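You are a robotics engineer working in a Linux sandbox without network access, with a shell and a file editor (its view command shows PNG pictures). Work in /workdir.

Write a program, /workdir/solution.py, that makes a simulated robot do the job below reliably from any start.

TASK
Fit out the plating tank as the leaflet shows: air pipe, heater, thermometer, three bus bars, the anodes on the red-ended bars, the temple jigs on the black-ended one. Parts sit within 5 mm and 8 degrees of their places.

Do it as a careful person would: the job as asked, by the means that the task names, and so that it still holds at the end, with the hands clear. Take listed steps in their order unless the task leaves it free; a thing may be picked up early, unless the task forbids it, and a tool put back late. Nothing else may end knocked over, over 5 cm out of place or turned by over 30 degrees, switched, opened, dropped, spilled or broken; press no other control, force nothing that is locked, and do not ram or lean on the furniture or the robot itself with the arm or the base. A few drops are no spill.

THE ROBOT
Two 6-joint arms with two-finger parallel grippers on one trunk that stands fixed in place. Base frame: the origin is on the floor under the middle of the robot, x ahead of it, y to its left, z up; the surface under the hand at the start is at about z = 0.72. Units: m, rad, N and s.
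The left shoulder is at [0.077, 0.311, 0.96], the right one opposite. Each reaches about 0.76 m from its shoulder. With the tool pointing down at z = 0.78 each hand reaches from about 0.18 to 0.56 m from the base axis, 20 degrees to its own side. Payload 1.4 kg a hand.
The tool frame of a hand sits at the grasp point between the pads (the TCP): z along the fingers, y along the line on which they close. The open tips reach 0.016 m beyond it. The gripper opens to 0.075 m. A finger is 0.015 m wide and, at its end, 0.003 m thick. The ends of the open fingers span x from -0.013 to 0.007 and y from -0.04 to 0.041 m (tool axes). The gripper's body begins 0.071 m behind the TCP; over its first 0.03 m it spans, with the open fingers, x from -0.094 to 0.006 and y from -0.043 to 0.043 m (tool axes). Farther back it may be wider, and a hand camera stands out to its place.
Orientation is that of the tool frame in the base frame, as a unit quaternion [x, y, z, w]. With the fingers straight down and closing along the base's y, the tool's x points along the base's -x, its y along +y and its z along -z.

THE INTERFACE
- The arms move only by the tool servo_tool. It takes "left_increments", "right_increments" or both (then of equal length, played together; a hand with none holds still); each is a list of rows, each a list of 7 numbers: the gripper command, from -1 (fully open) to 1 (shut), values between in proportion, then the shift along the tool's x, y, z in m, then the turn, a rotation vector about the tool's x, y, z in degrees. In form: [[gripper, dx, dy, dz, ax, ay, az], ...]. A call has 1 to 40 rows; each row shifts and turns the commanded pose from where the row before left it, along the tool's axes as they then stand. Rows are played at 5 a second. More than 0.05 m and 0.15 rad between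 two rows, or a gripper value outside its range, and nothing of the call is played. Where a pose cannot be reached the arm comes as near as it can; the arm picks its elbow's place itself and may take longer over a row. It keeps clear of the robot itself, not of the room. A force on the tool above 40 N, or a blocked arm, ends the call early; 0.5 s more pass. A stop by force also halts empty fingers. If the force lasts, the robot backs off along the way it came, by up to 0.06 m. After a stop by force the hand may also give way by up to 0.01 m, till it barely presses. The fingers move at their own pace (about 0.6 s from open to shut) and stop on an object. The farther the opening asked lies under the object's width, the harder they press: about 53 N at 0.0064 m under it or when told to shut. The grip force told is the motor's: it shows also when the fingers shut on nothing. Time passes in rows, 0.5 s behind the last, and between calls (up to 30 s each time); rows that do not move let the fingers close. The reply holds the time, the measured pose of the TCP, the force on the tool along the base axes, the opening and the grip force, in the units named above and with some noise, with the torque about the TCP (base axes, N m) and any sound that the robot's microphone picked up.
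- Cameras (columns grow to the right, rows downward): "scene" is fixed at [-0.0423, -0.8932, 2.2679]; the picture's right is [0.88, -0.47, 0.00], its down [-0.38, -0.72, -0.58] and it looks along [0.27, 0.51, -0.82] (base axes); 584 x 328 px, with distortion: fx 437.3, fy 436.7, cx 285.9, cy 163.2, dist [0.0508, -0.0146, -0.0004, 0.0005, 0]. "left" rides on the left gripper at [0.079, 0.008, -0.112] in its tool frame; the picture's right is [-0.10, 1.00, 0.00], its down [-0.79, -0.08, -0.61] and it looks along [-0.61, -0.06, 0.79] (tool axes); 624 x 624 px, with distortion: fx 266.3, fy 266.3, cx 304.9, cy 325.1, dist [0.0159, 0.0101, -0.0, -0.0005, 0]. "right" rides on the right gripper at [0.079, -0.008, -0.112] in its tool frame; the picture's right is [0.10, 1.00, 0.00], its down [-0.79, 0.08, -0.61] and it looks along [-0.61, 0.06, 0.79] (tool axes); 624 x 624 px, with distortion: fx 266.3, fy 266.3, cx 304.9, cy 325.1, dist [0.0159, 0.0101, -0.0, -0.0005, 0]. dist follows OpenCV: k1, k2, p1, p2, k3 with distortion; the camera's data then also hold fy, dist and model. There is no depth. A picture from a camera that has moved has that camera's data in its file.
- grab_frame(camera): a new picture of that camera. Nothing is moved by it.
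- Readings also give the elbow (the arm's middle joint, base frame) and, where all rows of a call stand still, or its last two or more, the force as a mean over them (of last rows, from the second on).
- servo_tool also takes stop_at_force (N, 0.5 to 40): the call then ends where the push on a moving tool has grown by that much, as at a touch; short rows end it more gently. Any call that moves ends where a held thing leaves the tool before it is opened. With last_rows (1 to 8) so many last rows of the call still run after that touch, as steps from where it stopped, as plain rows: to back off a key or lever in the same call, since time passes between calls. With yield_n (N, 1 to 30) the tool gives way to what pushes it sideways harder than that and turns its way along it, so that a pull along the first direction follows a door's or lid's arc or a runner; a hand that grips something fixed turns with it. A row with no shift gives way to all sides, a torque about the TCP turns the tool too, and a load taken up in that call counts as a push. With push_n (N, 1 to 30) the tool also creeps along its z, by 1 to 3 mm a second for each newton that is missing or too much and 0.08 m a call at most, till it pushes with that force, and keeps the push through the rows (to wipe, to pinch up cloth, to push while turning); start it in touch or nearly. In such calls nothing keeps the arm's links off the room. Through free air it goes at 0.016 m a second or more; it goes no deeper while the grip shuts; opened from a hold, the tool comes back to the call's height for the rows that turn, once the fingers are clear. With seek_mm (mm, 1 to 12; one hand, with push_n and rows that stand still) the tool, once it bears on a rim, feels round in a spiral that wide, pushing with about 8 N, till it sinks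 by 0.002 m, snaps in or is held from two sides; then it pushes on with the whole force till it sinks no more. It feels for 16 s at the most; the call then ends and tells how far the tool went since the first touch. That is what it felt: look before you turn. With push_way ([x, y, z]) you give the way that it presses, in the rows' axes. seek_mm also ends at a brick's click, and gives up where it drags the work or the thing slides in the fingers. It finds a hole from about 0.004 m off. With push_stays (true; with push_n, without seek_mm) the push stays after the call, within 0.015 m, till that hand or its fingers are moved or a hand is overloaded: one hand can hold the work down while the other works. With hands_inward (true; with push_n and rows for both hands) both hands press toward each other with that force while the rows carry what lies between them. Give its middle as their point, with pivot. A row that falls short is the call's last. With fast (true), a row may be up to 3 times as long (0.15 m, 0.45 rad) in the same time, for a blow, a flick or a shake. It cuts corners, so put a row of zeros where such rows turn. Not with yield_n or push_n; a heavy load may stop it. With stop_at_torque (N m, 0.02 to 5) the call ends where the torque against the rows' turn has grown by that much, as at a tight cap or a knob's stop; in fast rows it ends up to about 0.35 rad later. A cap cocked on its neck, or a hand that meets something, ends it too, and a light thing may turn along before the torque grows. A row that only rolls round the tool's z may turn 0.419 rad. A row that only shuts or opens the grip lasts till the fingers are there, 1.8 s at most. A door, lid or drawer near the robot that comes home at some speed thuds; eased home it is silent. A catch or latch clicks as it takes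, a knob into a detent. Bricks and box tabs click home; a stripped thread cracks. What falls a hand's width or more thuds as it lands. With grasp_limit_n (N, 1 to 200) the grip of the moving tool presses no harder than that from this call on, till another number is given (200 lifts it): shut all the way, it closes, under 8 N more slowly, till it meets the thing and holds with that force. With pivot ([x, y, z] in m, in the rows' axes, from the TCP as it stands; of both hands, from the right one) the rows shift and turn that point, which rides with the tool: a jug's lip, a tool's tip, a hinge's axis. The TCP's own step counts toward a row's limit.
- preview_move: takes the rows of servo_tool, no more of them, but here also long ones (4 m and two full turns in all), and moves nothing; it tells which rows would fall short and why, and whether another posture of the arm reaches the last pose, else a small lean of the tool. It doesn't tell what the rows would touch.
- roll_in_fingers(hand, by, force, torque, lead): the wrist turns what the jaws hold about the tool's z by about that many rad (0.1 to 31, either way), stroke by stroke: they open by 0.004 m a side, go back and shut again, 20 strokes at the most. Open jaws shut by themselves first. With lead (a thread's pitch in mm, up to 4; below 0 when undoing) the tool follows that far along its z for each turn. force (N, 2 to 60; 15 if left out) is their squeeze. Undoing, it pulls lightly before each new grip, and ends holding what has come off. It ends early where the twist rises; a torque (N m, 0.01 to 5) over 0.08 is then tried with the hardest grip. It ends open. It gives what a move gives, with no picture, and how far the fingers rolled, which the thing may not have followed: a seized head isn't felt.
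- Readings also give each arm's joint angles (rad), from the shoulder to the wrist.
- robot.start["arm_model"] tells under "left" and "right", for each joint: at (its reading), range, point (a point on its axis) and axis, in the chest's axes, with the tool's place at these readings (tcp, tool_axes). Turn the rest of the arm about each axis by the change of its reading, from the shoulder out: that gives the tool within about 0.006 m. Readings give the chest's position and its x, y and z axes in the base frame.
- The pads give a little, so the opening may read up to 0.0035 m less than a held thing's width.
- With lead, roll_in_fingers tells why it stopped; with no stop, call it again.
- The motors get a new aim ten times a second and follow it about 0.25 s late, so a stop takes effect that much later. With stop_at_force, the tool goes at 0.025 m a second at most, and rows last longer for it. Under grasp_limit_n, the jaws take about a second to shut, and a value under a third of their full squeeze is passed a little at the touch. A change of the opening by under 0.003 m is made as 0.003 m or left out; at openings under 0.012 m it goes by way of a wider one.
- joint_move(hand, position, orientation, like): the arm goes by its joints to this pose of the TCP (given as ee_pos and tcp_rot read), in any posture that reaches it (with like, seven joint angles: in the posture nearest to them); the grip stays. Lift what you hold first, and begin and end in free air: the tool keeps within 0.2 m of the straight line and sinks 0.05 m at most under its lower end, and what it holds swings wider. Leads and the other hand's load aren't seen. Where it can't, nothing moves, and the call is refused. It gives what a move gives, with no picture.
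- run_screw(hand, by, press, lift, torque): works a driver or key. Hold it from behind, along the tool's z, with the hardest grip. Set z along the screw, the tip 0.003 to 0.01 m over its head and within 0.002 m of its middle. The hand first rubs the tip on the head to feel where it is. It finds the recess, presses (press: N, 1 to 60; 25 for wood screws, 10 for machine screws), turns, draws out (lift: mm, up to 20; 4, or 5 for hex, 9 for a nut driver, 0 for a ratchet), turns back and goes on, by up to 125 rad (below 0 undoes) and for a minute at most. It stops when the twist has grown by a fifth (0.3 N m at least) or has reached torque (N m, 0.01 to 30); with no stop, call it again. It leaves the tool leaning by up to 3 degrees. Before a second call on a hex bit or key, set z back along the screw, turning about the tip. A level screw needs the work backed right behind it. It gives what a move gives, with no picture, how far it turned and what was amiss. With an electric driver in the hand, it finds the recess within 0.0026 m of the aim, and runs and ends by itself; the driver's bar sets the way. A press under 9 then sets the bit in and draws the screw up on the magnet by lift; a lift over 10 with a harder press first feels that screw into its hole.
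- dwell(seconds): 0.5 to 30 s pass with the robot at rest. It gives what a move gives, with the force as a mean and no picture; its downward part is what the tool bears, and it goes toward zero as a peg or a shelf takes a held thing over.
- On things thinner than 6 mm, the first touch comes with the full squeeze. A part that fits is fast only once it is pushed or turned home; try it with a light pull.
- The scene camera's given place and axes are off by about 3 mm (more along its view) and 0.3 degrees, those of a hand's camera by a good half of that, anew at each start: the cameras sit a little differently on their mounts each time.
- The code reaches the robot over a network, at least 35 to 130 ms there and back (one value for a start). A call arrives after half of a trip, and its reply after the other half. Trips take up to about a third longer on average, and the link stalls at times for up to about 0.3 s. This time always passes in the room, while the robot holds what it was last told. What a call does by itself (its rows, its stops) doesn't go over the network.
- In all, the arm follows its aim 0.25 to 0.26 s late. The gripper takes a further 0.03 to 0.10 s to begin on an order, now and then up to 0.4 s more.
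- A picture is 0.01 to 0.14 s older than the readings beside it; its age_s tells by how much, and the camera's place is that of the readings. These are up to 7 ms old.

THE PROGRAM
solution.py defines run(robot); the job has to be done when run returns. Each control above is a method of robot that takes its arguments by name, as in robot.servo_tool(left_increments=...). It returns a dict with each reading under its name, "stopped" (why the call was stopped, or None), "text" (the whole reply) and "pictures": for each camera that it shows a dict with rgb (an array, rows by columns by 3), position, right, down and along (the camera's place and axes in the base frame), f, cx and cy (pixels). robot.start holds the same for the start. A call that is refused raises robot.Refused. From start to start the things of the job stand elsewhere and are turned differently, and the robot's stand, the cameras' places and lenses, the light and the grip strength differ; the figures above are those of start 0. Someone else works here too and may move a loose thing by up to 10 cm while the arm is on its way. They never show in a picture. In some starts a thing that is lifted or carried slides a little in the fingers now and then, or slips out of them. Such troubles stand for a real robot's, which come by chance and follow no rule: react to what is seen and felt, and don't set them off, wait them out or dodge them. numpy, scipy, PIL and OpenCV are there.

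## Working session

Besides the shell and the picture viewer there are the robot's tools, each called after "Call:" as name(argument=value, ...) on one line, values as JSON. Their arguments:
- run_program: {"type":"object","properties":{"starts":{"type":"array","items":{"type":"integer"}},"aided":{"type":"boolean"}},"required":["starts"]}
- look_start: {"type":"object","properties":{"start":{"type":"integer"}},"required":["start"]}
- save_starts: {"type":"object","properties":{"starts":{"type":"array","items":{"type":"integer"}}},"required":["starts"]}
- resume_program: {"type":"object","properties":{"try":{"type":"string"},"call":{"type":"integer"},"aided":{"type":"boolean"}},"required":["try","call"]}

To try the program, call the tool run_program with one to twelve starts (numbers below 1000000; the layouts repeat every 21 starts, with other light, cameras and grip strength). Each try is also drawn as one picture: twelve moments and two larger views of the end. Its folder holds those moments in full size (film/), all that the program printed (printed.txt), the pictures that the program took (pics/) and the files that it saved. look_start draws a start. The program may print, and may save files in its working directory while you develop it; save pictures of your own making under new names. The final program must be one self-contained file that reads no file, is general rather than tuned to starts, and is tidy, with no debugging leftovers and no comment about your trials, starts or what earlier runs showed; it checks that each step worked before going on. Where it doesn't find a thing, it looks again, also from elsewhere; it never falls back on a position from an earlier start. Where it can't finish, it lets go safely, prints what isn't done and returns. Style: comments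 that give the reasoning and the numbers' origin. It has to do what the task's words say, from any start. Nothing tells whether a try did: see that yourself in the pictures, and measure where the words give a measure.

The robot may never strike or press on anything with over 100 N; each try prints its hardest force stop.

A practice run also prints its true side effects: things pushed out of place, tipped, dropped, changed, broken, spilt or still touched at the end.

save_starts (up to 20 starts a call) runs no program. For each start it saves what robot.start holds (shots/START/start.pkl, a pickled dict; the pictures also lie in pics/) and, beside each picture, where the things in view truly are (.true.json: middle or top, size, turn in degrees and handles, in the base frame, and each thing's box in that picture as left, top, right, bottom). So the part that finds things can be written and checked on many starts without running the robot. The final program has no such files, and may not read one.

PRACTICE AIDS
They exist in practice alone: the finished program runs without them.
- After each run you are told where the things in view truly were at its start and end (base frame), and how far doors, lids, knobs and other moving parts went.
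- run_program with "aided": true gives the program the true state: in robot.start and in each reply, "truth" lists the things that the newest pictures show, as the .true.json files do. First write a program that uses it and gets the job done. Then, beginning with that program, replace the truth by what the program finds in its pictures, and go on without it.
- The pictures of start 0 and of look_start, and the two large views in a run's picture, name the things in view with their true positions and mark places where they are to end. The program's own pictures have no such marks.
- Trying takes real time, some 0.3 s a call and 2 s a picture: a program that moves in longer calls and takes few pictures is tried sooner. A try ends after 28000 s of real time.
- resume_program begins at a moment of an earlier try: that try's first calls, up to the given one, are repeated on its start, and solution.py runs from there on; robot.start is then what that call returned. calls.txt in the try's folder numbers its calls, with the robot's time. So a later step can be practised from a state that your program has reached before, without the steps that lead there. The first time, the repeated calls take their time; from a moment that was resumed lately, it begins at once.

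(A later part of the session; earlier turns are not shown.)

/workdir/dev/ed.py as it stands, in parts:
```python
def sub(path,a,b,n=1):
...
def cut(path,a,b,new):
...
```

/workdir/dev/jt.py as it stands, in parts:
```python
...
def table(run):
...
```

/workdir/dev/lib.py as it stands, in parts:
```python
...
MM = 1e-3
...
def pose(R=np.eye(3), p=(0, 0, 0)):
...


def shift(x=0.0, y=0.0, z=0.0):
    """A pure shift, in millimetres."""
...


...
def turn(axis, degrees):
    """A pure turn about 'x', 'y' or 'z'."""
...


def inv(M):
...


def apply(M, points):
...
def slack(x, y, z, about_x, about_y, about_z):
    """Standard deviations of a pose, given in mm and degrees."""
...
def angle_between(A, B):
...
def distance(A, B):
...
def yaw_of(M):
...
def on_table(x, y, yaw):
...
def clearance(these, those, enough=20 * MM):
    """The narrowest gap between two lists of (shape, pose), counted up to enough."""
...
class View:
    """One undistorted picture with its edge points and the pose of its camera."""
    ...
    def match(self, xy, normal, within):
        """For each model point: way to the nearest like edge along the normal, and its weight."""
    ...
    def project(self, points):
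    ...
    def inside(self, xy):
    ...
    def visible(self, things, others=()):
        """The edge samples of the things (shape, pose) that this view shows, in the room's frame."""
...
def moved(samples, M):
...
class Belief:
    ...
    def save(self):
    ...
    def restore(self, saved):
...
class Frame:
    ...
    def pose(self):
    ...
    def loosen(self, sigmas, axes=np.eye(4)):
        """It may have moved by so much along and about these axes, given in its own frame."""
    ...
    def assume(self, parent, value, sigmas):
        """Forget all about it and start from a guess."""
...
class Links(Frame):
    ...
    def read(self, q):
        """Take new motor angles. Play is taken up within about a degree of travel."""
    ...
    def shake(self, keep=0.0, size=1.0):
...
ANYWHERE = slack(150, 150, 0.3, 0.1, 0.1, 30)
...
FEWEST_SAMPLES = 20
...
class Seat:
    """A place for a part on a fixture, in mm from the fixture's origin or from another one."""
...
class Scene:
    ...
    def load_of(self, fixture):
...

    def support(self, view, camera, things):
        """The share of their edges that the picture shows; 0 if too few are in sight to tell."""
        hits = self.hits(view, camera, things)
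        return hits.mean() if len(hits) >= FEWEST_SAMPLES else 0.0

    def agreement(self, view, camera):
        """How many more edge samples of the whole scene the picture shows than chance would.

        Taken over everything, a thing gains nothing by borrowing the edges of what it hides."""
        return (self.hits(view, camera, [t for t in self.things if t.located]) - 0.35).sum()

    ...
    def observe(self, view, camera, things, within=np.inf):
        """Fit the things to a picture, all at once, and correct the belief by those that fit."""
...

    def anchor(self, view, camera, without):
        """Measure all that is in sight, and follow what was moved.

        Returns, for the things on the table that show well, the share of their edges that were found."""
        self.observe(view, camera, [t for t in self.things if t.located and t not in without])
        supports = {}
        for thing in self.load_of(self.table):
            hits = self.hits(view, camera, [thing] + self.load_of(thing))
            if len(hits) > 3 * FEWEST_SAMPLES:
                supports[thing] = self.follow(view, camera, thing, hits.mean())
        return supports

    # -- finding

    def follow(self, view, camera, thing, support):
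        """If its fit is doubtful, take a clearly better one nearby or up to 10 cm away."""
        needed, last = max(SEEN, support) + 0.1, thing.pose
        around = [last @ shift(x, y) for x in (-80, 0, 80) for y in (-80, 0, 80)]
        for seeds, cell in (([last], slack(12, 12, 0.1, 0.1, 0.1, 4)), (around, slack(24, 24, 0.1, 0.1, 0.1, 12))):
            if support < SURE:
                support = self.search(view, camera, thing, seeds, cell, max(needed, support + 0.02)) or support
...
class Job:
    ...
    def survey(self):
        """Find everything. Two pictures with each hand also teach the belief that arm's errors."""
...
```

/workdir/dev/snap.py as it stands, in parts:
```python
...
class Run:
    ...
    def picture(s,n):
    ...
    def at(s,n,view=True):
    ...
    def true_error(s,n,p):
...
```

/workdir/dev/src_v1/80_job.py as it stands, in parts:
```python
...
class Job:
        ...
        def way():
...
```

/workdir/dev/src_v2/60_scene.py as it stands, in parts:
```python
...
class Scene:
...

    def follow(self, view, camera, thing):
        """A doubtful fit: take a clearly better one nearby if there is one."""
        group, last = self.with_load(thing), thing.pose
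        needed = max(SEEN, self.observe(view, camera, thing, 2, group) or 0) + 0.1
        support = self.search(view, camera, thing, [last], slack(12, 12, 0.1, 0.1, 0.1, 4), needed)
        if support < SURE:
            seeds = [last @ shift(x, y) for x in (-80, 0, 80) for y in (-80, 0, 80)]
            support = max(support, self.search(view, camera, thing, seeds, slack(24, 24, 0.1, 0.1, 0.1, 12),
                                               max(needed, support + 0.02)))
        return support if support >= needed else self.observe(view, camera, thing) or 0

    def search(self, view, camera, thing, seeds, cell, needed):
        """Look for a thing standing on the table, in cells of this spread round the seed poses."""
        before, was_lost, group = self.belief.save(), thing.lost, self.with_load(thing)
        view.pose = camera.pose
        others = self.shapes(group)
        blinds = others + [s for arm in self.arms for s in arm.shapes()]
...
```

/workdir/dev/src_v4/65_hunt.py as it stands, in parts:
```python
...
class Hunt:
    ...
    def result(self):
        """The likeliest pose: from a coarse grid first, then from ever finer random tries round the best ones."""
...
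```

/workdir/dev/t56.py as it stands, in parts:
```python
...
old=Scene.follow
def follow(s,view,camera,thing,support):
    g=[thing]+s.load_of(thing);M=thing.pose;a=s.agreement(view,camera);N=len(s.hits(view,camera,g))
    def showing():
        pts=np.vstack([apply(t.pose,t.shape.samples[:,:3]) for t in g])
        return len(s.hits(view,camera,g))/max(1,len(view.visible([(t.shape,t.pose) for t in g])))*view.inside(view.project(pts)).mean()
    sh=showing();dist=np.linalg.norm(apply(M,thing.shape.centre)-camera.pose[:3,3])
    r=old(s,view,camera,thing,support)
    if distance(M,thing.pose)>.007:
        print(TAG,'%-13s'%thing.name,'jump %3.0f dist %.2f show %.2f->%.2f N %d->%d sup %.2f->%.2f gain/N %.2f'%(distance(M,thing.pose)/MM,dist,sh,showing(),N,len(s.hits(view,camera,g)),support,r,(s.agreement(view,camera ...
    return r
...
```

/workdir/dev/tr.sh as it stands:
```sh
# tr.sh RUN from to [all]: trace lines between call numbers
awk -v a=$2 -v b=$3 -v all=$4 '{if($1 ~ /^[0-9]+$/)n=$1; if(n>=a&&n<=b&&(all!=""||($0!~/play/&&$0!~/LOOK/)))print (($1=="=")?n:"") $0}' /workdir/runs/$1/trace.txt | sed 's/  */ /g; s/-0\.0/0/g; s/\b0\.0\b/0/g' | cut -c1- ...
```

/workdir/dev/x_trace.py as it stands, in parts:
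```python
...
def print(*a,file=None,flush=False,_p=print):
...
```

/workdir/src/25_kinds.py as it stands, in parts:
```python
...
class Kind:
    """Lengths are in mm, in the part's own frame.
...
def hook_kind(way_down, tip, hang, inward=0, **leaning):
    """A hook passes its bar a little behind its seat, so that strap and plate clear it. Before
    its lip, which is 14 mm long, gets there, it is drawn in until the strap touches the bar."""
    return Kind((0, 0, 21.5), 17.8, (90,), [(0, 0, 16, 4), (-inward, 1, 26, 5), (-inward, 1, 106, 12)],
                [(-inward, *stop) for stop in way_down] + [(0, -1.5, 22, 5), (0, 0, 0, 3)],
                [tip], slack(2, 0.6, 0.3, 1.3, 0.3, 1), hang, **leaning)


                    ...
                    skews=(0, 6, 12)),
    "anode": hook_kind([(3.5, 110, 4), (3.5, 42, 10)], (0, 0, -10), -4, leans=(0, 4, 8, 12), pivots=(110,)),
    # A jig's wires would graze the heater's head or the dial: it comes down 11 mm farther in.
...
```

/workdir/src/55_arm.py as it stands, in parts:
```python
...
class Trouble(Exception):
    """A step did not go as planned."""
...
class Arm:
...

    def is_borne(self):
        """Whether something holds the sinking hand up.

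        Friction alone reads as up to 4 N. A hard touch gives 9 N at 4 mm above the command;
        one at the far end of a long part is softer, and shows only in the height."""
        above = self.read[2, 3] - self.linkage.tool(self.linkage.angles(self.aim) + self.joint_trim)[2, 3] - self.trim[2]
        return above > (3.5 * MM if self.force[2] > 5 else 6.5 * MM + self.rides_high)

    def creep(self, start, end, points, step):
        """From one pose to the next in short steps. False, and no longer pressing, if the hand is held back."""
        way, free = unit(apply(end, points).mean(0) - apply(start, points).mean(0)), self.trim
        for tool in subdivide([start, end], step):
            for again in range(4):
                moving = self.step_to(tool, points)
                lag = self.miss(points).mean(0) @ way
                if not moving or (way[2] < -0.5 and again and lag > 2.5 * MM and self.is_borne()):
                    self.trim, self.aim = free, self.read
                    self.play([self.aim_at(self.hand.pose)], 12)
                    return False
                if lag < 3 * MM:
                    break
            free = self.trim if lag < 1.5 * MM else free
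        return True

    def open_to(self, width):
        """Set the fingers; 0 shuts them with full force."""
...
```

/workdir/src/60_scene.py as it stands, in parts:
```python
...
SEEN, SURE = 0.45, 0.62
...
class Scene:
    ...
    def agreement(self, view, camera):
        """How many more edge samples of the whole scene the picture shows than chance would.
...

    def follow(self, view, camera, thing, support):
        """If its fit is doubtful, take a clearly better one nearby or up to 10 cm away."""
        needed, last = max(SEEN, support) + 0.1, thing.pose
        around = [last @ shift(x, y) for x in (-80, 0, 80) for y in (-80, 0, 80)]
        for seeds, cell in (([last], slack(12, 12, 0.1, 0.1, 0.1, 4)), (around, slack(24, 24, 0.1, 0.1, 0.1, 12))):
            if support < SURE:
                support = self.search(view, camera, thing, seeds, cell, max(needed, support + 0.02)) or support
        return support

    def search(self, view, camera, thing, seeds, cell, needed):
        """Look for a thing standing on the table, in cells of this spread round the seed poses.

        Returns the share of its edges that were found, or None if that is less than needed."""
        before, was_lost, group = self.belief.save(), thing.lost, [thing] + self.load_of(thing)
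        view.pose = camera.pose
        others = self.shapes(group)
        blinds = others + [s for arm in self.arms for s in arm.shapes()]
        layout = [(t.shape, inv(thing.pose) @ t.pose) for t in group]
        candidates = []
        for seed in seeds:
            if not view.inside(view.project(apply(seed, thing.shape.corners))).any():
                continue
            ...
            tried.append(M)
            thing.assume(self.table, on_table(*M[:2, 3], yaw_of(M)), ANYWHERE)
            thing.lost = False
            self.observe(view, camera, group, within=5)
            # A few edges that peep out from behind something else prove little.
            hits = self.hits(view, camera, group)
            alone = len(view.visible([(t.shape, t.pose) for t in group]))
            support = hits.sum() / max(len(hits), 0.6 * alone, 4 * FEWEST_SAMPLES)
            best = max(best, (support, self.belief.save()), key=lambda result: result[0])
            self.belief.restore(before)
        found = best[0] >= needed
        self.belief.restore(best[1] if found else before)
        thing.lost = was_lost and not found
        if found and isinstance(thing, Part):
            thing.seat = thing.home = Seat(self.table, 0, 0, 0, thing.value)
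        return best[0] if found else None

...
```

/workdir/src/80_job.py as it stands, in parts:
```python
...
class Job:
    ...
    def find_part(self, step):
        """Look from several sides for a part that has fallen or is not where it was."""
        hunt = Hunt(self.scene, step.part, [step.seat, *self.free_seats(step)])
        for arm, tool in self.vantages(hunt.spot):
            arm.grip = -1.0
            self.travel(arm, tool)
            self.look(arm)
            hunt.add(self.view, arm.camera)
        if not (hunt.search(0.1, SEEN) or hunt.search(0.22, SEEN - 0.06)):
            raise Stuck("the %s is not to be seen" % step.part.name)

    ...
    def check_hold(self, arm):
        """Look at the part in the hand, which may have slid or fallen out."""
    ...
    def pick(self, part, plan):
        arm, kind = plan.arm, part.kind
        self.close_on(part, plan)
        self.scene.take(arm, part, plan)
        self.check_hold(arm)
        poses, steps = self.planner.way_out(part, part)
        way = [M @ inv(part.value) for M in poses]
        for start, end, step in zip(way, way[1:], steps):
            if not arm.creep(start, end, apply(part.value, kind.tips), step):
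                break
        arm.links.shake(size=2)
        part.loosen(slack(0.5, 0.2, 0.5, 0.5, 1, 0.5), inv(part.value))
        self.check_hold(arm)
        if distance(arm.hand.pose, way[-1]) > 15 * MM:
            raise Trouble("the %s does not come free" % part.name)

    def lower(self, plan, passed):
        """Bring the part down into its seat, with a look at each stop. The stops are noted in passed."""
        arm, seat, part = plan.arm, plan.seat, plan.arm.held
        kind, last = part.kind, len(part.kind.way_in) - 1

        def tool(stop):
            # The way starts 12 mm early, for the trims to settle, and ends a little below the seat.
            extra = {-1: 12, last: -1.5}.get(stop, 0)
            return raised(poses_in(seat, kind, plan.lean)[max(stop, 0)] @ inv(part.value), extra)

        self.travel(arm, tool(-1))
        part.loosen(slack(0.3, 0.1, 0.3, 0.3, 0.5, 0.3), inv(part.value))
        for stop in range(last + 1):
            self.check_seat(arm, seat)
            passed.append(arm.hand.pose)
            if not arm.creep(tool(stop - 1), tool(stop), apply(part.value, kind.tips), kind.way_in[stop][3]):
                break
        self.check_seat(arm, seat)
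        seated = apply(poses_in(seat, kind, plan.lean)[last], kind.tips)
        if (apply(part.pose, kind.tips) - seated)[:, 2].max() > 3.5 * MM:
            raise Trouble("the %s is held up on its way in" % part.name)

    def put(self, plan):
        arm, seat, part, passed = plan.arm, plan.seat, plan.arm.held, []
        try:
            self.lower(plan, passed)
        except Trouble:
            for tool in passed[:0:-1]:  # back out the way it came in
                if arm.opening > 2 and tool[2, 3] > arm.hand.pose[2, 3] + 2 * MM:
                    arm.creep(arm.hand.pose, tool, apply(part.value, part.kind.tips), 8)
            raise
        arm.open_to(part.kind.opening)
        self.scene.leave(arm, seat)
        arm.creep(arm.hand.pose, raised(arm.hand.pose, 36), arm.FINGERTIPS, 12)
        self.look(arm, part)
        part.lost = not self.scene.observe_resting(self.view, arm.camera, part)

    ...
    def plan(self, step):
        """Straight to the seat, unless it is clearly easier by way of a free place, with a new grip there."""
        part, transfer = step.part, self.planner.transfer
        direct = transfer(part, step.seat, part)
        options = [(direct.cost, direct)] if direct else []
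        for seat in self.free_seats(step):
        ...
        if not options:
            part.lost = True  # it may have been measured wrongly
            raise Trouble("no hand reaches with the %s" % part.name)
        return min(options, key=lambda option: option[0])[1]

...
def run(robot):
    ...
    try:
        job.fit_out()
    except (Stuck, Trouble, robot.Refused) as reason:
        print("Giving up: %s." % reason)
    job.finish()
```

```bash
cd /workdir && cat > dev/t57.py <<'EOF'
import sys;sys.path.insert(0,'/workdir/dev')
from snap import *
R=Run(sys.argv[1]);a,b=map(int,sys.argv[2:4])
for n in sorted(R.snaps):
    if a<=n<=b:
        j,arm=R.at(n,False);p=j.scene.thermometer
        e,t=R.true_error(n,p)
        print(n,arm.side,'held' if arm.held is p else '',"belief yaw %.1f"%yaw_of(p.pose),t and {k:v for k,v in t.items() if k in('yaw','turn','turned','tilt')}, 'w',arm.opening)
print(t)
EOF
python3 dev/t57.py 027_start72 185 380; bash dev/tr.sh 027_start72 190 380 | cut -c1-200; python3 dev/t57.py 026_start51 185 330
```

```text
188 left  belief yaw -69.2 {'yaw': -69.0, 'tilt': 0} w 39.699999999999996
195 right  belief yaw -69.2 {'yaw': -69.0, 'tilt': 0} w 42.6
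198 right  belief yaw -69.3 {'yaw': -69.0, 'tilt': 0} w 42.6
208 right  belief yaw -69.3 {'yaw': -69.0, 'tilt': 0} w 42.6
214 right held belief yaw -69.4 {'yaw': -69.0, 'tilt': 0} w 25.499999999999996
230 right held belief yaw -69.3 {'yaw': -76.0, 'tilt': 2} w 25.2
237 right held belief yaw -69.2 {'yaw': -76.0, 'tilt': 1} w 25.2
245 right held belief yaw -69.1 {'yaw': -76.0, 'tilt': 1} w 25.2
252 right held belief yaw -69.1 {'yaw': -75.0, 'tilt': 1} w 25.2
261 right held belief yaw -69.2 {'yaw': -75.0, 'tilt': 1} w 25.2
274 right held belief yaw -69.4 {'yaw': -76.0, 'tilt': 1} w 25.2
281 right  belief yaw -69.4 {'yaw': -76.0, 'tilt': 0} w 42.3
288 right  belief yaw -69.5 {'yaw': -76.0, 'tilt': 0} w 42.3
291 right  belief yaw -69.4 {'yaw': -76.0, 'tilt': 0} w 42.3
301 right  belief yaw -69.4 {'yaw': -76.0, 'tilt': 0} w 42.3
309 right held belief yaw -69.4 {'yaw': -76.0, 'tilt': 1} w 25.499999999999996
326 right held belief yaw -69.4 {'yaw': -76.0, 'tilt': 1} w 25.499999999999996
329 right held belief yaw -78.7 {'yaw': -86.0, 'tilt': 1} w 25.499999999999996
336 right held belief yaw -78.5 {'yaw': -86.0, 'tilt': 1} w 25.499999999999996
343 right held belief yaw -78.3 {'yaw': -86.0, 'tilt': 1} w 25.499999999999996
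352 right held belief yaw -78.3 {'yaw': -86.0, 'tilt': 1} w 25.499999999999996
364 right held belief yaw -79.2 {'yaw': -87.0, 'tilt': 1} w 25.499999999999996
371 right  belief yaw -78.6 {'yaw': -87.0, 'tilt': 0} w 42.6
378 right  belief yaw -78.6 {'yaw': -87.0, 'tilt': 0} w 21.499999999999996
{'name': 'stem thermometer', 'centre': [0.617, -0.162, 0.809], 'size': [0.027, 0.027, 0.114], 'yaw': -87.0, 'tilt': 0, 'foot_top_z': [0.752, 0.866]}
191 PICK thermometer right az 110 tilt 46 lean 0
195 = thermometer 0.76 grip[-2.1 -4.2 85.7][0 -0.6 0.3] true[0.3 -1.2 2.0] tilt 0
198 = thermometer 0.66 grip[2.5 -0.3 35.5][-0.3 -0.1 -0.1] true[0.1 -1.5 1.9] tilt 0
208 = thermometer 0.59 grip[0.2 0.5 -1.1][1.5 0.6 0.1] true[1.0 -1.1 1.8] tilt 0
214 = thermometer 0.69 grip[0.4 -1.0 -2.1][-0.5 -0.3 0.1] true[1.4 -0.8 1.5] tilt 0
230 = thermometer 0.70 grip[1.3 -0.8 10.1][-1.3 -2.4 0.1] true[0.7 -1.4 1.9] tilt 2
230 SAY Trying again: the thermometer has slid in the fingers.
234 PUT thermometer heater holder u 25 v 0 lean 0
237 = thermometer 0.72 seat[1.6 -1.3 119.2][-0.2 -0.4 0.1] sd[0.5 0.9 0.4] grip[1.3 -0.7 10.0][-1.1 -2.2 0.2] true[1.2 -0.8 1.8] tilt 1
245 = thermometer 0.74 seat[0.5 -0.8 106.1][-0.3 -0.7 0.1] sd[0.4 0.8 0.4] grip[1.2 -0.6 10.0][-1.1 -2.2 0.3] true[1.1 -0.8 1.9] tilt 1
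252 = thermometer 0.74 seat[-1.9 0 91.9][-0.3 -0.7 0.2] sd[0.4 0.7 0.3] grip[1.3 -0.6 10.0][-1.1 -2.2 0.3] true[1.3 -1.4 1.1] tilt 1
261 = thermometer 0.69 seat[-1.4 -0.2 74.3][-0.4 -0.8 0.3] sd[0.4 0.7 0.3] grip[1.3 -0.7 10.0][-1.1 -2.2 0.3] true[0.4 -0.7 1.6] tilt 1
274 = thermometer 0.57 seat[-1.3 1.2 0.3][0.1 -0.6 0.1] sd[0.4 0.7 0.3] grip[1.3 -0.7 10.1][-1.1 -2.2 0.4] true[0.9 -1.3 1.7] tilt 1
281 = thermometer 0.60 seat[-0.4 0.2 0.2][-0.3 -0.4 0] sd[0.4 0.7 0.3] grip[0.5 0.9 42.7][-0.4 -2.4 0.5] true[1.9 0.9 1.7] tilt 0
285 PICK thermometer right az 110 tilt 46 lean 0
288 = thermometer 0.67 grip[1.9 -2.9 82.4][-0.2 -0.3 0.3] true[1.6 0.7 1.7] tilt 0
291 = thermometer 0.53 grip[2.1 -1.7 36.9][-0.2 0 0.3] true[1.7 0.7 1.6] tilt 0
301 = thermometer 0.59 grip[-0.3 2.1 -0.3][0.4 0.5 -0.2] true[2.3 0.6 1.6] tilt 0
309 = thermometer 0.65 grip[0.6 -0.9 -2.9][0.7 -0.2 -0.3] true[2.3 0.4 1.7] tilt 1
326 = thermometer 0.74 grip[0.5 -1.0 -3.1][-0.2 -0.1 -0.3] true[1.8 0.6 1.3] tilt 1
326 PUT thermometer tank u 111 v 26 lean 0
329 = thermometer 0.76 seat[3.5 -2.2 116.3][-0.3 0 -0.1] sd[0.4 0.7 0.4] grip[0.6 -1.0 -3.1][-0.2 -0.2 -0.3] true[0.3 -0.9 1.1] tilt 1
336 = thermometer 0.80 seat[1.5 1.1 107.3][0 0 0.2] sd[0.3 0.6 0.3] grip[0.6 -1.1 -3.1][-0.3 -0.3 -0.3] true[0.4 -0.5 1.0] tilt 1
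343 = thermometer 0.75 seat[1.2 0.7 93.2][0 0.1 0.3] sd[0.3 0.5 0.3] grip[0.6 -1.1 -3.0][-0.4 -0.3 -0.4] true[-0.1 -0.8 1.1] tilt 1
352 = thermometer 0.73 seat[0.3 0.7 75.3][-0.1 0.1 0.4] sd[0.3 0.5 0.2] grip[0.6 -1.1 -3.2][-0.4 -0.3 -0.5] true[0.3 -0.7 1.1] tilt 1
364 = thermometer 0.72 seat[0.9 0 0.5][-0.7 0.1 -0.5] sd[0.3 0.4 0.2] grip[0.6 -1.2 -3.1][-0.4 -0.2 -0.5] true[0.1 -0.8 0.9] tilt 1
371 = thermometer 0.76 seat[0.5 0.3 0.1][0.1 0.5 0] sd[0.4 0.4 0.2] grip[1.4 4.8 31.7][0.4 -0.7 -1.7] true[0.5 -1.4 1.2] tilt 0
375 PICK bus bar right az 180 tilt 28 lean 24
378 = bus bar 0.93 grip[2.9 -0.5 184.2][1.1 -0.3 0] true[0.6 0 -0.1] tilt 0
185 right  belief yaw -69.4 {'yaw': -69.0, 'tilt': 0} w 42.5
195 right  belief yaw -69.4 {'yaw': -69.0, 'tilt': 0} w 42.5
203 right held belief yaw -69.5 {'yaw': -70.0, 'tilt': 1} w 25.6
220 right held belief yaw -69.6 {'yaw': -70.0, 'tilt': 1} w 25.6
223 right held belief yaw -78.8 {'yaw': -82.0, 'tilt': 3} w 25.6
232 right held belief yaw -78.7 {'yaw': -82.0, 'tilt': 3} w 25.6
239 right held belief yaw -78.6 {'yaw': -82.0, 'tilt': 3} w 25.6
248 right held belief yaw -78.8 {'yaw': -83.0, 'tilt': 1} w 25.6
254 right held belief yaw -79.0 {'yaw': -83.0, 'tilt': 1} w 25.6
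261 right held belief yaw -79.2 {'yaw': -83.0, 'tilt': 1} w 25.6
268 right held belief yaw -79.2 {'yaw': -83.0, 'tilt': 1} w 25.6
277 right held belief yaw -79.2 {'yaw': -83.0, 'tilt': 1} w 25.6
289 right held belief yaw -79.3 {'yaw': -84.0, 'tilt': 1} w 25.6
296 right  belief yaw -78.8 {'yaw': -84.0, 'tilt': 0} w 42.7
303 right  belief yaw -78.9 {'yaw': -84.0, 'tilt': 0} w 21.6
306 right  belief yaw -78.8 {'yaw': -84.0, 'tilt': 0} w 21.6
316 right  belief yaw -78.1 {'yaw': -84.0, 'tilt': 0} w 21.6
321 right  belief yaw -78.9 {'yaw': -84.0, 'tilt': 0} w 5.8
329 right  belief yaw -78.8 {'yaw': -84.0, 'tilt': 0} w 5.8
{'name': 'stem thermometer', 'centre': [0.617, -0.161, 0.809], 'size': [0.027, 0.027, 0.114], 'yaw': -84.0, 'tilt': 0, 'foot_top_z': [0.752, 0.866]}
```

```bash
cd /workdir && cat src/50_belief.py | sed -n 1,100p; grep -h "= anode" runs/026_*/trace.txt runs/027_*/trace.txt | grep "grip\[[^]]* 3[0-9]\.[0-9]\]" | awk '{print $NF}' | sort | uniq -c;  grep -h "= jig" runs/026_*/trace.txt runs/027_*/trace.txt | grep "grip\[[^]]* 3[0-9]\.[0-9]\]" | awk '{print $NF}' | sort | uniq -c
```

```text
# --------------------------------------------------------------------- belief
#
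# The hands lie millimetres and degrees from where the motors say, and the fits are to a
# millimetre. So one Kalman filter holds all that is uncertain: each arm's errors, the
# camera mounts, and the pose of every thing relative to whatever carries it. A picture
# measures a thing relative to a camera and so corrects everything between the two.

class Belief:
    def __init__(self):
        self.cov, self.frames = np.zeros((0, 0)), []

    def enrol(self, frame, sigmas):
        first = len(self.cov)
        self.cov = block_diag(self.cov, np.diag(sigmas ** 2))
        self.frames.append(frame)
        return slice(first, len(self.cov))

    def spread(self, J):
        return J @ self.cov @ J.T

    def update(self, J, spread, change, narrowed):
        """Learn that J @ error, with covariance spread so far, is change with covariance narrowed."""
        gain = np.linalg.solve(spread, J @ self.cov).T
        self.cov = self.cov - gain @ (spread - narrowed) @ gain.T
        self.cov = (self.cov + self.cov.T) / 2
        for frame in self.frames:
            frame.correct(gain[frame.slot] @ change)

    def fade(self, slot, keep, root):
        """Keep that share of what is known about these errors, and add fresh ones: root's columns."""
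        scale = np.ones(len(self.cov))
        scale[slot] = keep
        self.cov = self.cov * scale * scale[:, None]
        self.cov[slot, slot] += root @ root.T

    def save(self):
        return self.cov, [(frame.parent, frame.value) for frame in self.frames]

    def restore(self, saved):
        self.cov = saved[0]
        for frame, (parent, value) in zip(self.frames, saved[1]):
            frame.parent, frame.value = parent, value


class Frame:
    """An uncertain pose (its value) relative to a parent frame, or to the base."""

    located = True

    def __init__(self, belief, parent, value, sigmas):
        self.belief, self.parent, self.value = belief, parent, value
        self.slot = belief.enrol(self, sigmas)

    @property
    def pose(self):
        return self.parent.pose @ self.value if self.parent else self.value

    def jacobian(self):
        """How this frame moves in the base frame with each error that the belief holds."""
        J = self.parent.jacobian() if self.parent else np.zeros((6, len(self.belief.cov)))
        J[:, self.slot] = adjoint(self.pose)
        return J

    def relative_to(self, other):
        """The same, for its motion against another frame and in its own axes."""
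        return adjoint(inv(self.pose)) @ (self.jacobian() - other.jacobian())

    def correct(self, error):
        self.value = self.value @ screw(error)

    def loosen(self, sigmas, axes=np.eye(4)):
        """It may have moved by so much along and about these axes, given in its own frame."""
        self.belief.fade(self.slot, 1, adjoint(axes) * sigmas)

    def assume(self, parent, value, sigmas):
        """Forget all about it and start from a guess."""
        self.parent, self.value = parent, value
        self.belief.fade(self.slot, 0, np.diag(sigmas))

    def hand_to(self, parent):
        """From now on it rides on another frame."""
        change = np.eye(len(self.belief.cov))
        change[self.slot] = self.relative_to(parent)
        self.belief.cov = self.belief.spread(change)
        self.parent, self.value = parent, inv(parent.pose) @ self.pose


class Links(Frame):
    """The tool's pose as the links really stand. Its value is a list of joint errors (rad):
    fixed offsets, give under gravity, and play that changes as each joint moves.

    The figures are this type of arm's, from hand-camera pictures in many postures."""

    OFFSET = np.array([0.005, 0.006, 0.005, 0.04, 0.02, 0.05])
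    GIVE = np.array([0, 1.2, 1.4, 5.3, 14.7, 0]) * 1e-3  # per N m
    GIVE_SPREAD = np.array([0.01, 0.3, 0.4, 1, 2.5, 4]) * 1e-3
    PLAY = np.array([0.003, 0.0022, 0.0015, 0.0025, 0.0025, 0.002])
    NOSE_UP = 0.95  # degrees: the readings allow for the mean sag

    def __init__(self, belief, linkage):
     47 4
    242 5
     28 1
     24 2
     33 3
      2 4
```

```bash
cd /workdir && rm -rf dev/src_v5 && cp -r src dev/src_v5 && python3 - <<'EOF'
import sys;sys.path.insert(0,'/workdir/dev')
from ed import *
# hooks are righted before they are lifted
sub('src/25_kinds.py','''    its lip, which is 14 mm long, gets there, it is drawn in until the strap touches the bar."""
    return Kind((0, 0, 21.5), 17.8, (90,), [(0, 0, 16, 4), (-inward, 1, 26, 5), (-inward, 1, 106, 12)],
''','''    its lip, which is 14 mm long, gets there, it is drawn in until the strap touches the bar.
    It is set upright before it is lifted: aslant, lip and strap would lock on the bar."""
    return Kind((0, 0, 21.5), 17.8, (90,), [(0, 0, 1, 7), (0, 0, 16, 4), (-inward, 1, 26, 5), (-inward, 1, 106, 12)],
''')
sub('src/25_kinds.py','(0, 0, -10), -4, leans','(0, 0, -10), -4.7, leans')
# a snag on the way up
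sub('src/55_arm.py','''    def is_borne(self):
        """Whether something holds the sinking hand up.

        Friction alone reads as up to 4 N. A hard touch gives 9 N at 4 mm above the command;
        one at the far end of a long part is softer, and shows only in the height."""
''','''    def is_held_back(self, way):
        """Whether something holds the rising hand down or the sinking hand up.

        Friction alone reads as up to 4 N, and the heaviest part adds as much. A hard touch gives 9 N at
        4 mm above the command; one at the far end of a long part is softer, and shows only in the height."""
        if way[2] > -0.5:
            return way[2] > 0.5 and self.force[2] < -9
''')
sub('src/55_arm.py','(way[2] < -0.5 and again and lag > 2.5 * MM and self.is_borne())','(again and lag > 2.5 * MM and self.is_held_back(way))')
cut('src/80_job.py','''        for start, end, step in zip(way, way[1:], steps):
''','''    def lower(''','''        tips = apply(part.value, kind.tips)
        if not all(arm.creep(*leg, tips, step) for *leg, step in zip(way, way[1:], steps)) and arm.opening > 2:
            arm.creep(arm.hand.pose, way[0], tips, 3)  # pulling on would take its fixture along
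            self.release(arm, part.seat)
            raise Trouble("the %s does not come free" % part.name)
        arm.links.shake(size=2)
        part.loosen(slack(0.5, 0.2, 0.5, 0.5, 1, 0.5), inv(part.value))
        self.check_hold(arm)

''')
sub('src/80_job.py','''            raise
        arm.open_to(part.kind.opening)
        self.scene.leave''','''            raise
        self.release(arm, seat)

    def release(self, arm, seat):
        part = arm.held
        arm.open_to(part.kind.opening)
        self.scene.leave''')
sub('src/80_job.py','''            part.lost = True  # it may have been measured wrongly
''','''            part.lost = part.parent.lost = True  # they may have been measured wrongly
''')
sub('src/80_job.py','if not (hunt.search(0.1, SEEN) or hunt.search(0.22, SEEN - 0.06)):','if not (hunt.views and (hunt.search(0.1, SEEN) or hunt.search(0.22, SEEN - 0.06))):')
sub('src/80_job.py','''    except (Stuck, Trouble, robot.Refused) as reason:
''','''    except Exception as reason:  # whatever it is, the hands must let go safely
''')
# following
cut('src/60_scene.py','''    def follow(''','''        before, was_lost, group''','''    def follow(self, view, camera, thing, support):
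        """If its fit is doubtful, take a clearly better one nearby or up to 10 cm away.

        A thing that is far off or half hidden can win up to 50 samples by chance, so it takes more."""
        needed, last = max(SEEN, support) + 0.1, thing.pose
        around = [last @ shift(x, y) for x in (-80, 0, 80) for y in (-80, 0, 80)]
        for seeds, cell in (([last], slack(12, 12, 0.1, 0.1, 0.1, 4)), (around, slack(24, 24, 0.1, 0.1, 0.1, 12))):
            if support < SURE:
                to_beat = self.agreement(view, camera) + 60
                support = self.search(view, camera, thing, seeds, cell, max(needed, support + 0.02), to_beat) or support
        return support

    def search(self, view, camera, thing, seeds, cell, needed, to_beat=-np.inf):
        """Look for a thing standing on the table, in cells of this spread round the seed poses.

        Returns the share of its edges that were found, or None if that is less than needed.
        Only poses with which the whole scene's agreement is over to_beat are considered."""
''')
sub('src/60_scene.py','''            best = max(best, (support, self.belief.save()), key=lambda result: result[0])
''','''            if support > best[0] and self.agreement(view, camera) > to_beat:
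                best = support, self.belief.save()
''')
EOF
bash dev/build.sh && OMP_NUM_THREADS=1 python3 dev/t56.py; grep -n "is_borne" -r src dev/x_*.py
```

```text
027_start64  1139 PUT anode tank u             anode stand   jump  50 dist 0.36 show 0.41->0.33 N 461->369 sup 0.07->0.91 gain/N 0.72
```

```bash
cd /workdir && cat > dev/t58.py <<'EOF'
# pretend that the fixture at work was moved, and see whether it is followed
import sys,time,glob,os,re;sys.path.insert(0,'/workdir/dev')
from snap import *
rng=np.random.default_rng(int(sys.argv[1]));tally=collections.Counter()
for name in sys.argv[2:]:
    R=Run(name);L=open('/workdir/runs/%s/trace.txt'%name).read().split('\n');ev=[]
    for l in L:
        m=re.match(r'(\d+) (PICK|PUT) (.*?) (left|right|tank|heater holder|anode stand)',l)
        if m:ev.append((min(n for n in R.snaps if n>int(m[1])),m[2],m[3],m[4]))
    for k in rng.choice(len(ev),8,replace=False):
        n,what,part,where=ev[k]
        j,arm=R.at(n);s=j.scene
        if what=='PUT':f=[t for t in s.fixtures if t.name==where][0];p=arm.held
        else:
            p=min((t for t in s.things if t.name==part),key=lambda t:distance(t.pose@pose(p=t.kind.point),shift(z=-70)@arm.hand.pose));f=p if p.parent is s.table else p.parent
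        saved=j.belief.save();s.anchor(j.view,arm.camera,(p,));good=inv(arm.camera.pose)@f.pose;j.belief.restore(saved)
        d=rng.choice([8,15,30,60,95]);a=rng.uniform(0,6.28)
        f.value=shift(d*np.cos(a),d*np.sin(a))@f.value@turn('z',rng.normal()*d/15);t0=time.time()
        sup=s.anchor(j.view,arm.camera,(p,));e=distance(inv(arm.camera.pose)@f.pose,good)/MM
        res='ok' if e<4 else 'flag' if sup.get(f,1)<SEEN else 'SILENT';tally[res]+=1
        if res!='ok':print(name,n,what,part,f.name,'moved',d,res,'err %.0f sup %.2f %.0fs'%(e,sup.get(f,-1),time.time()-t0),flush=True)
print(tally)
EOF
(OMP_NUM_THREADS=1 python3 dev/t58.py 1 027_start65 027_start67 027_start69 027_start71 027_start73 > /tmp/a1.txt 2>&1 &) ; OMP_NUM_THREADS=1 python3 dev/t58.py 2 027_start74 027_start75 027_start77 026_start52 026_start53; sleep 20; cat /tmp/a1.txt
```

```text
027_start74 458 PUT bus bar tank moved 15 SILENT err 10 sup 0.62 2s
027_start74 98 PICK heater heater holder moved 95 SILENT err 95 sup -1.00 2s
027_start75 233 PUT thermometer tank moved 95 SILENT err 158 sup 0.75 2s
027_start77 102 PICK heater heater holder moved 95 SILENT err 95 sup -1.00 0s
026_start52 21 PICK air pipe air pipe moved 95 SILENT err 95 sup -1.00 2s
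Counter({'ok': 35, 'SILENT': 5})
027_start65 21 PICK air pipe air pipe moved 60 SILENT err 35 sup 0.82 3s
027_start67 1036 PICK jig jig stand moved 95 SILENT err 70 sup 0.62 1s
027_start69 939 PICK anode anode stand moved 95 SILENT err 95 sup -1.00 0s
027_start69 1119 PICK jig jig stand moved 95 SILENT err 96 sup -1.00 0s
027_start73 141 PUT heater tank moved 15 SILENT err 11 sup 0.62 1s
027_start73 1115 PICK jig jig stand moved 60 SILENT err 70 sup 0.77 1s
Counter({'ok': 34, 'SILENT': 6})
```

```bash
cd /workdir && sed -n '/def follow/,$p' src/60_scene.py; ls dev/*.py | tr '\n' ' '
```

```text
    def follow(self, view, camera, thing, support):
        """If its fit is doubtful, take a clearly better one nearby or up to 10 cm away.

        A thing that is far off or half hidden can win up to 50 samples by chance, so it takes more."""
        needed, last = max(SEEN, support) + 0.1, thing.pose
        around = [last @ shift(x, y) for x in (-80, 0, 80) for y in (-80, 0, 80)]
        for seeds, cell in (([last], slack(12, 12, 0.1, 0.1, 0.1, 4)), (around, slack(24, 24, 0.1, 0.1, 0.1, 12))):
            if support < SURE:
                to_beat = self.agreement(view, camera) + 60
                support = self.search(view, camera, thing, seeds, cell, max(needed, support + 0.02), to_beat) or support
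        return support

    def search(self, view, camera, thing, seeds, cell, needed, to_beat=-np.inf):
        """Look for a thing standing on the table, in cells of this spread round the seed poses.

        Returns the share of its edges that were found, or None if that is less than needed.
        Only poses with which the whole scene's agreement is over to_beat are considered."""
        before, was_lost, group = self.belief.save(), thing.lost, [thing] + self.load_of(thing)
        view.pose = camera.pose
        others = self.shapes(group)
        blinds = others + [s for arm in self.arms for s in arm.shapes()]
        layout = [(t.shape, inv(thing.pose) @ t.pose) for t in group]
        candidates = []
        for seed in seeds:
            if not view.inside(view.project(apply(seed, thing.shape.corners))).any():
                continue
            samples = view.visible([(shape, seed @ M) for shape, M in layout], blinds)
            if len(samples) > 3 * FEWEST_SAMPLES:
                guesses = view.guesses(samples, seed, np.diag(cell ** 2), 2 if len(seeds) > 1 else 5, 1500)
                candidates += [(score * len(samples) ** 0.25, seed @ screw(x)) for score, x, _ in guesses]
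        tried, best = [], (0, before)
        for _, M in sorted(candidates, key=lambda candidate: -candidate[0]):
            if len(tried) == 6 or best[0] > 0.75:
                break
            if any(distance(M, other) < 8 * MM and angle_between(M, other) < 6 for other in tried):
                continue
            if clearance([(thing.shape, M)], others) < -8 * MM:
                continue
            tried.append(M)
            thing.assume(self.table, on_table(*M[:2, 3], yaw_of(M)), ANYWHERE)
            thing.lost = False
            self.observe(view, camera, group, within=5)
            # A few edges that peep out from behind something else prove little.
            hits = self.hits(view, camera, group)
            alone = len(view.visible([(t.shape, t.pose) for t in group]))
            support = hits.sum() / max(len(hits), 0.6 * alone, 4 * FEWEST_SAMPLES)
            if support > best[0] and self.agreement(view, camera) > to_beat:
                best = support, self.belief.save()
            self.belief.restore(before)
        found = best[0] >= needed
        self.belief.restore(best[1] if found else before)
        thing.lost = was_lost and not found
        if found and isinstance(thing, Part):
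            thing.seat = thing.home = Seat(self.table, 0, 0, 0, thing.value)
        return best[0] if found else None

    def search_table(self, view, camera, thing):
        """Anywhere within reach, turned up to 50 degrees either way from facing the robot."""
        seeds = [on_table(x, y, yaw) for x in (0.36, 0.48, 0.6) for y in np.arange(-0.54, 0.45, 0.12)
                 for yaw in (-123, -90, -57)]
        view.pose = camera.pose
        seeds = [M for M in seeds if view.inside(view.project(apply(M, [thing.shape.centre])))[0]]
        support = self.search(view, camera, thing, seeds, slack(36, 36, 0.1, 0.1, 0.1, 10), 0.5)
        if support and support < 0.75:
            self.search(view, camera, thing, [thing.pose], slack(12, 12, 0.1, 0.1, 0.1, 4), support + 0.03)
dev/ba.py dev/ed.py dev/explore1.py dev/explore2.py dev/explore3.py dev/j2.py dev/joints.py dev/jt.py dev/kin.py dev/layouts.py dev/lib.py dev/listing.py dev/listing2.py dev/models.py dev/raw.py dev/rec.py dev/replay.py dev/seq.py dev/seqstat.py dev/show.py dev/snap.py dev/t1.py dev/t10.py dev/t11.py dev/t12.py dev/t13.py dev/t14.py dev/t15.py dev/t16.py dev/t17.py dev/t18.py dev/t19.py dev/t2.py dev/t20.py dev/t21.py dev/t22.py dev/t23.py dev/t24.py dev/t25.py dev/t26.py dev/t27.py dev/t28.py dev/t3.py dev/t30.py dev/t31.py dev/t32.py dev/t33.py dev/t34.py dev/t35.py dev/t36.py dev/t37.py dev/t4.py dev/t40.py dev/t41.py dev/t42.py dev/t43.py dev/t44.py dev/t45.py dev/t5.py dev/t50.py dev/t51.py dev/t52.py dev/t53.py dev/t54.py dev/t55.py dev/t56.py dev/t57.py dev/t58.py dev/t6.py dev/t7.py dev/t8.py dev/t9.py dev/truth.py dev/txt.py dev/viz.py dev/x_drop.py dev/x_drop2.py dev/x_early.py dev/x_hooks.py dev/x_id.py dev/x_id2.py dev/x_id3.py dev/x_joint.py dev/x_joint2.py dev/x_run.py dev/x_survey.py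 dev/x_trace.py dev/zoom.py 
```

```bash
cd /workdir && cp dev/lib.py dev/lib_a.py && python3 - <<'EOF'
import sys;sys.path.insert(0,'/workdir/dev')
from ed import *
cut('src/60_scene.py','''    def follow(''','''        view.pose = camera.pose
        others =''','''    def follow(self, view, camera, thing):
        """Take a clearly better fit nearby or up to 10 cm away, if there is one.

        A thing that is far off or half hidden can win up to 50 samples by chance, so it takes more."""
        around = [thing.pose @ shift(x, y) for x in (-80, 0, 80) for y in (-80, 0, 80)]
        for seeds, cell in (([thing.pose], slack(12, 12, 0.1, 0.1, 0.1, 4)), (around, slack(24, 24, 0.1, 0.1, 0.1, 12))):
            if self.support(view, camera, thing) < SURE + 0.06:
                self.search(view, camera, thing, seeds, cell, 60)

    def search(self, view, camera, thing, seeds, cell, gain):
        """Look for a thing standing on the table, in cells of this spread round the seed poses.

        A pose is taken if half of the thing's edges show there and the scene's agreement grows by gain."""
        before, was_lost, group = self.belief.save(), thing.lost, [thing] + self.load_of(thing)
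        best = self.agreement(view, camera) + gain, before
''')
cut('src/60_scene.py','''        tried, best = [], (0, before)''',None,'''        tried = []
        for _, M in sorted(candidates, key=lambda candidate: -candidate[0]):
            if len(tried) == 6 or any(distance(M, other) < 8 * MM and angle_between(M, other) < 6 for other in tried):
                continue
            if clearance([(thing.shape, M)], others) < -8 * MM:
                continue
            tried.append(M)
            thing.assume(self.table, on_table(*M[:2, 3], yaw_of(M)), ANYWHERE)
            thing.lost = False
            self.observe(view, camera, group, within=5)
            # A few edges that peep out from behind something else prove little.
            hits = self.hits(view, camera, group)
            alone = len(view.visible([(t.shape, t.pose) for t in group]))
            if hits.sum() > 0.5 * max(len(hits), 0.6 * alone, 4 * FEWEST_SAMPLES):
                best = max(best, (self.agreement(view, camera), self.belief.save()), key=lambda result: result[0])
            self.belief.restore(before)
        self.belief.restore(best[1])
        thing.lost = was_lost and best[1] is before
        if best[1] is not before and isinstance(thing, Part):
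            thing.seat = thing.home = Seat(self.table, 0, 0, 0, thing.value)

    def search_table(self, view, camera, thing):
        """Anywhere within reach, turned up to 50 degrees either way from facing the robot."""
        seeds = [on_table(x, y, yaw) for x in (0.36, 0.48, 0.6) for y in np.arange(-0.54, 0.45, 0.12)
                 for yaw in (-123, -90, -57)]
        view.pose = camera.pose
        seeds = [M for M in seeds if view.inside(view.project(apply(M, [thing.shape.centre])))[0]]
        self.search(view, camera, thing, seeds, slack(36, 36, 0.1, 0.1, 0.1, 10), 0)
        if thing.located:
            self.search(view, camera, thing, [thing.pose], slack(12, 12, 0.1, 0.1, 0.1, 4), 10)
''')
cut('src/60_scene.py','''    def support(''','''    def agreement(''','''    def support(self, view, camera, thing):
        """The share of its own and its load's edges that the picture shows; NaN if too few are in sight to tell."""
        hits = self.hits(view, camera, [thing] + self.load_of(thing))
        return hits.mean() if len(hits) > 3 * FEWEST_SAMPLES else np.nan

''')
cut('src/60_scene.py','''    def anchor(''','''    # -- finding''','''    def anchor(self, view, camera, without):
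        """Measure all that is in sight, and follow what was moved. Returns the supports of the things on the table."""
        self.observe(view, camera, [t for t in self.things if t.located and t not in without])
        for thing in self.load_of(self.table):
            self.follow(view, camera, thing)
        return {thing: self.support(view, camera, thing) for thing in self.load_of(self.table)}

''')
EOF
grep -n "support" src/*.py dev/x_trace.py dev/x_run.py | grep -v "^src/60"; cat dev/viz.py | head -20
```

```text
src/80_job.py:21:        self.view, self.supports = None, {}  # the last picture, and the share of each fixture's edges found in it
src/80_job.py:29:        self.supports = self.scene.anchor(self.view, arm.camera, (arm.held, without))
src/80_job.py:87:            fixture_gone = fixture in self.scene.fixtures and self.supports.get(fixture, 0) < self.needed
src/80_job.py:108:        if self.supports.get(seat.fixture, 1) < self.needed:
dev/x_trace.py:31:    _log('  %d LOOK %s'%(_n(),arm.side[0]),' '.join('%s %.2f'%(t.name[:5],v) for t,v in s.supports.items()));_pic()
dev/x_trace.py:49:    txt='      = %s %.2f%s'%(p.name,sc.support(view,camera,[p]),'' if r else ' UNSEEN')
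from lib import *
def draw(view,groups,s=2,box_=None,gam=0.7,flip=True):
    im=cv2.resize((255*(view.rgb[...,::-1]/255)**gam).astype(np.uint8),None,fx=s,fy=s,interpolation=cv2.INTER_CUBIC)
    for smp in groups:
        if not len(smp):continue
        _,xy,n=view.outline(smp);gap,w=view.match(xy,n,1.5)
        for p,g,k in zip(xy,gap,w):
            cv2.circle(im,tuple(np.round(((p+.5)*s-.5)*16).astype(int)),16 if s>1.4 else 9,(0,255,0) if k>0 and abs(g)<1 else (0,0,255),-1,cv2.LINE_AA,4)
    if flip:im=im[::-1,::-1]
    if box_:x0,y0,x1,y1=[int(b*s) for b in box_];im=im[y0:y1,x0:x1]
    return np.ascontiguousarray(im)
def sheet(path,ims,cols):
    h=max(i.shape[0] for i in ims);w=max(i.shape[1] for i in ims);rows=-(-len(ims)//cols)
    O=np.zeros((h*rows,w*cols,3),np.uint8)
    for k,i in enumerate(ims):O[k//cols*h:k//cols*h+i.shape[0],k%cols*w:k%cols*w+i.shape[1]]=i
    cv2.imwrite(path,O)
def read_pose(r,s): return pose(Rotation.from_quat(r[s+'_tcp_rot']).as_matrix(),r[s+'_ee_pos'])
```

```bash
cd /workdir && python3 - <<'EOF'
import sys;sys.path.insert(0,'/workdir/dev')
from ed import *
sub('src/60_scene.py','NaN if too few','1 if too few');sub('src/60_scene.py','else np.nan','else 1.0')
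sub('src/80_job.py','fixture in self.scene.fixtures and self.supports.get(fixture, 0) < self.needed','self.supports.get(fixture, 1) < self.needed')
sub('dev/x_trace.py',"sc.support(view,camera,[p])","np.r_[sc.hits(view,camera,[p]),0].mean()")
sub('dev/x_trace.py',"for t,v in s.supports.items())","for t,v in s.supports.items() if v<1)")
sub('dev/t58.py',"'flag' if sup.get(f,1)<SEEN else 'SILENT'","'flag' if sup.get(f,1)<SEEN else 'out of view' if sup.get(f,1)==1 else 'SILENT'")
sub('dev/t56.py',"def follow(s,view,camera,thing,support):","def follow(s,view,camera,thing):\n    support=s.support(view,camera,thing)")
sub('dev/t56.py',"r=old(s,view,camera,thing,support)","old(s,view,camera,thing);r=s.support(view,camera,thing)")
EOF
bash dev/build.sh; (OMP_NUM_THREADS=1 python3 dev/t58.py 1 027_start65 027_start67 027_start69 027_start71 027_start73 > /tmp/a1.txt 2>&1;  OMP_NUM_THREADS=1 python3 dev/t56.py >> /tmp/a1.txt 2>&1 ) & OMP_NUM_THREADS=1 python3 dev/t58.py 2 027_start74 027_start75 027_start77 026_start52 026_start53; wait; cat /tmp/a1.txt
```

```text
027_start74 98 PICK heater heater holder moved 95 out of view err 95 sup 1.00 5s
027_start77 102 PICK heater heater holder moved 95 out of view err 95 sup 1.00 2s
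026_start52 21 PICK air pipe air pipe moved 95 out of view err 95 sup 1.00 2s
Counter({'ok': 37, 'out of view': 3})
027_start69 939 PICK anode anode stand moved 95 out of view err 95 sup 1.00 0s
027_start69 1119 PICK jig jig stand moved 95 out of view err 96 sup 1.00 0s
027_start73 141 PUT heater tank moved 15 SILENT err 11 sup 0.62 1s
027_start73 1115 PICK jig jig stand moved 60 SILENT err 70 sup 0.77 1s
Counter({'ok': 36, 'out of view': 2, 'SILENT': 2})
022_start34  1147 PUT anode tank u             jig stand     jump  12 dist 0.36 show 0.57->0.58 N 1236->1258 sup 0.54->0.60 gain/N 0.07
027_start64  1139 PUT anode tank u             anode stand   jump  50 dist 0.36 show 0.41->0.33 N 461->369 sup 0.07->0.91 gain/N 0.72
```

```bash
cd /workdir && cat > dev/t59.py <<'EOF'
# offline survey: python3 dev/t59.py prefix...
import sys,time,glob,os,re;sys.path.insert(0,'/workdir/dev')
from snap import *
for d in sorted(sum([glob.glob('/workdir/runs/%s*'%a) for a in sys.argv[1:]],[])):
    name=os.path.basename(d)
    if not os.path.exists(d+'/snap.pkl'):continue
    R=Run(name);j=R.job;t0=time.time()
    first=min(int(l.split()[0]) for l in open(d+'/trace.txt') if re.match(r'\d+ PICK',l))
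    ns=[n for n in sorted(R.snaps) if n<=first];T={}
    def lookouts():
        for k,n in enumerate(ns):
            s=R.snaps[n];arm=j.left if s['side']=='left' else j.right
            for a,(q,o,h) in zip(j.arms,s['arms']):a.links.read(q)
            j.view=View(R.picture(n));j.supports=j.scene.anchor(j.view,arm.camera,())
            yield k//2,arm
    j.lookouts=lookouts
    try:j.survey();r=''
    except Stuck as e:r=str(e)
    truth=[t for n in ns for t in R.truth(n)];E=[]
    for f in j.scene.fixtures+[j.scene.pipe]:
        t=[t for t in truth if t['name'].endswith(f.name)]
        E.append('%s %.0f'%(f.name[:5],np.linalg.norm((t[-1]['centre']-apply(f.pose,f.shape.centre))[:2])/MM) if t else f.name[:5]+' ?')
    print(name,len(ns),' '.join(E),r,'%.0fs'%(time.time()-t0),flush=True)
EOF
(OMP_NUM_THREADS=1 python3 dev/t59.py 021 022 023 024 025 > /tmp/a1.txt 2>&1 ) & OMP_NUM_THREADS=1 python3 dev/t59.py 026 027; wait; cat /tmp/a1.txt
```

```text
Traceback (most recent call last):
  File "/workdir/dev/t59.py", line 17, in <module>
    try:j.survey();r=''
        ~~~~~~~~^^
  File "/workdir/dev/lib.py", line 1633, in survey
    scene.search_table(self.view, arm.camera, thing)
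    ~~~~~~~~~~~~~~~~~~^^^^^^^^^^^^^^^^^^^^^^^^^^^^^^
  File "/workdir/dev/lib.py", line 1377, in search_table
    self.search(view, camera, thing, seeds, slack(36, 36, 0.1, 0.1, 0.1, 10), 0)
    ~~~~~~~~~~~^^^^^^^^^^^^^^^^^^^^^^^^^^^^^^^^^^^^^^^^^^^^^^^^^^^^^^^^^^^^^^^^^
  File "/workdir/dev/lib.py", line 1337, in search
    best = self.agreement(view, camera) + gain, before
           ~~~~~~~~~~~~~~^^^^^^^^^^^^^^
  File "/workdir/dev/lib.py", line 1224, in agreement
    return (self.hits(view, camera, [t for t in self.things if t.located]) - 0.35).sum()
            ~~~~~~~~~^^^^^^^^^^^^^^^^^^^^^^^^^^^^^^^^^^^^^^^^^^^^^^^^^^^^^
  File "/workdir/dev/lib.py", line 1213, in hits
    return view.hits(np.vstack(list(self.edges(view, camera, things).values())))
                     ~~~~~~~~~^^^^^^^^^^^^^^^^^^^^^^^^^^^^^^^^^^^^^^^^^^^^^^^^^
ValueError: need at least one array to concatenateTraceback (most recent call last):
  File "/workdir/dev/t59.py", line 17, in <module>
    try:j.survey();r=''
        ~~~~~~~~^^
  File "/workdir/dev/lib.py", line 1633, in survey
    scene.search_table(self.view, arm.camera, thing)
    ~~~~~~~~~~~~~~~~~~^^^^^^^^^^^^^^^^^^^^^^^^^^^^^^
  File "/workdir/dev/lib.py", line 1377, in search_table
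    self.search(view, camera, thing, seeds, slack(36, 36, 0.1, 0.1, 0.1, 10), 0)
    ~~~~~~~~~~~^^^^^^^^^^^^^^^^^^^^^^^^^^^^^^^^^^^^^^^^^^^^^^^^^^^^^^^^^^^^^^^^^
  File "/workdir/dev/lib.py", line 1337, in search
    best = self.agreement(view, camera) + gain, before
           ~~~~~~~~~~~~~~^^^^^^^^^^^^^^
  File "/workdir/dev/lib.py", line 1224, in agreement
    return (self.hits(view, camera, [t for t in self.things if t.located]) - 0.35).sum()
            ~~~~~~~~~^^^^^^^^^^^^^^^^^^^^^^^^^^^^^^^^^^^^^^^^^^^^^^^^^^^^^
  File "/workdir/dev/lib.py", line 1213, in hits
    return view.hits(np.vstack(list(self.edges(view, camera, things).values())))
                     ~~~~~~~~~^^^^^^^^^^^^^^^^^^^^^^^^^^^^^^^^^^^^^^^^^^^^^^^^^
    return _nx.concatenate(arrs, 0, dtype=dtype, casting=casting)
           ~~~~~~~~~~~~~~~^^^^^^^^^^^^^^^^^^^^^^^^^^^^^^^^^^^^^^^
ValueError: need at least one array to concatenate
```

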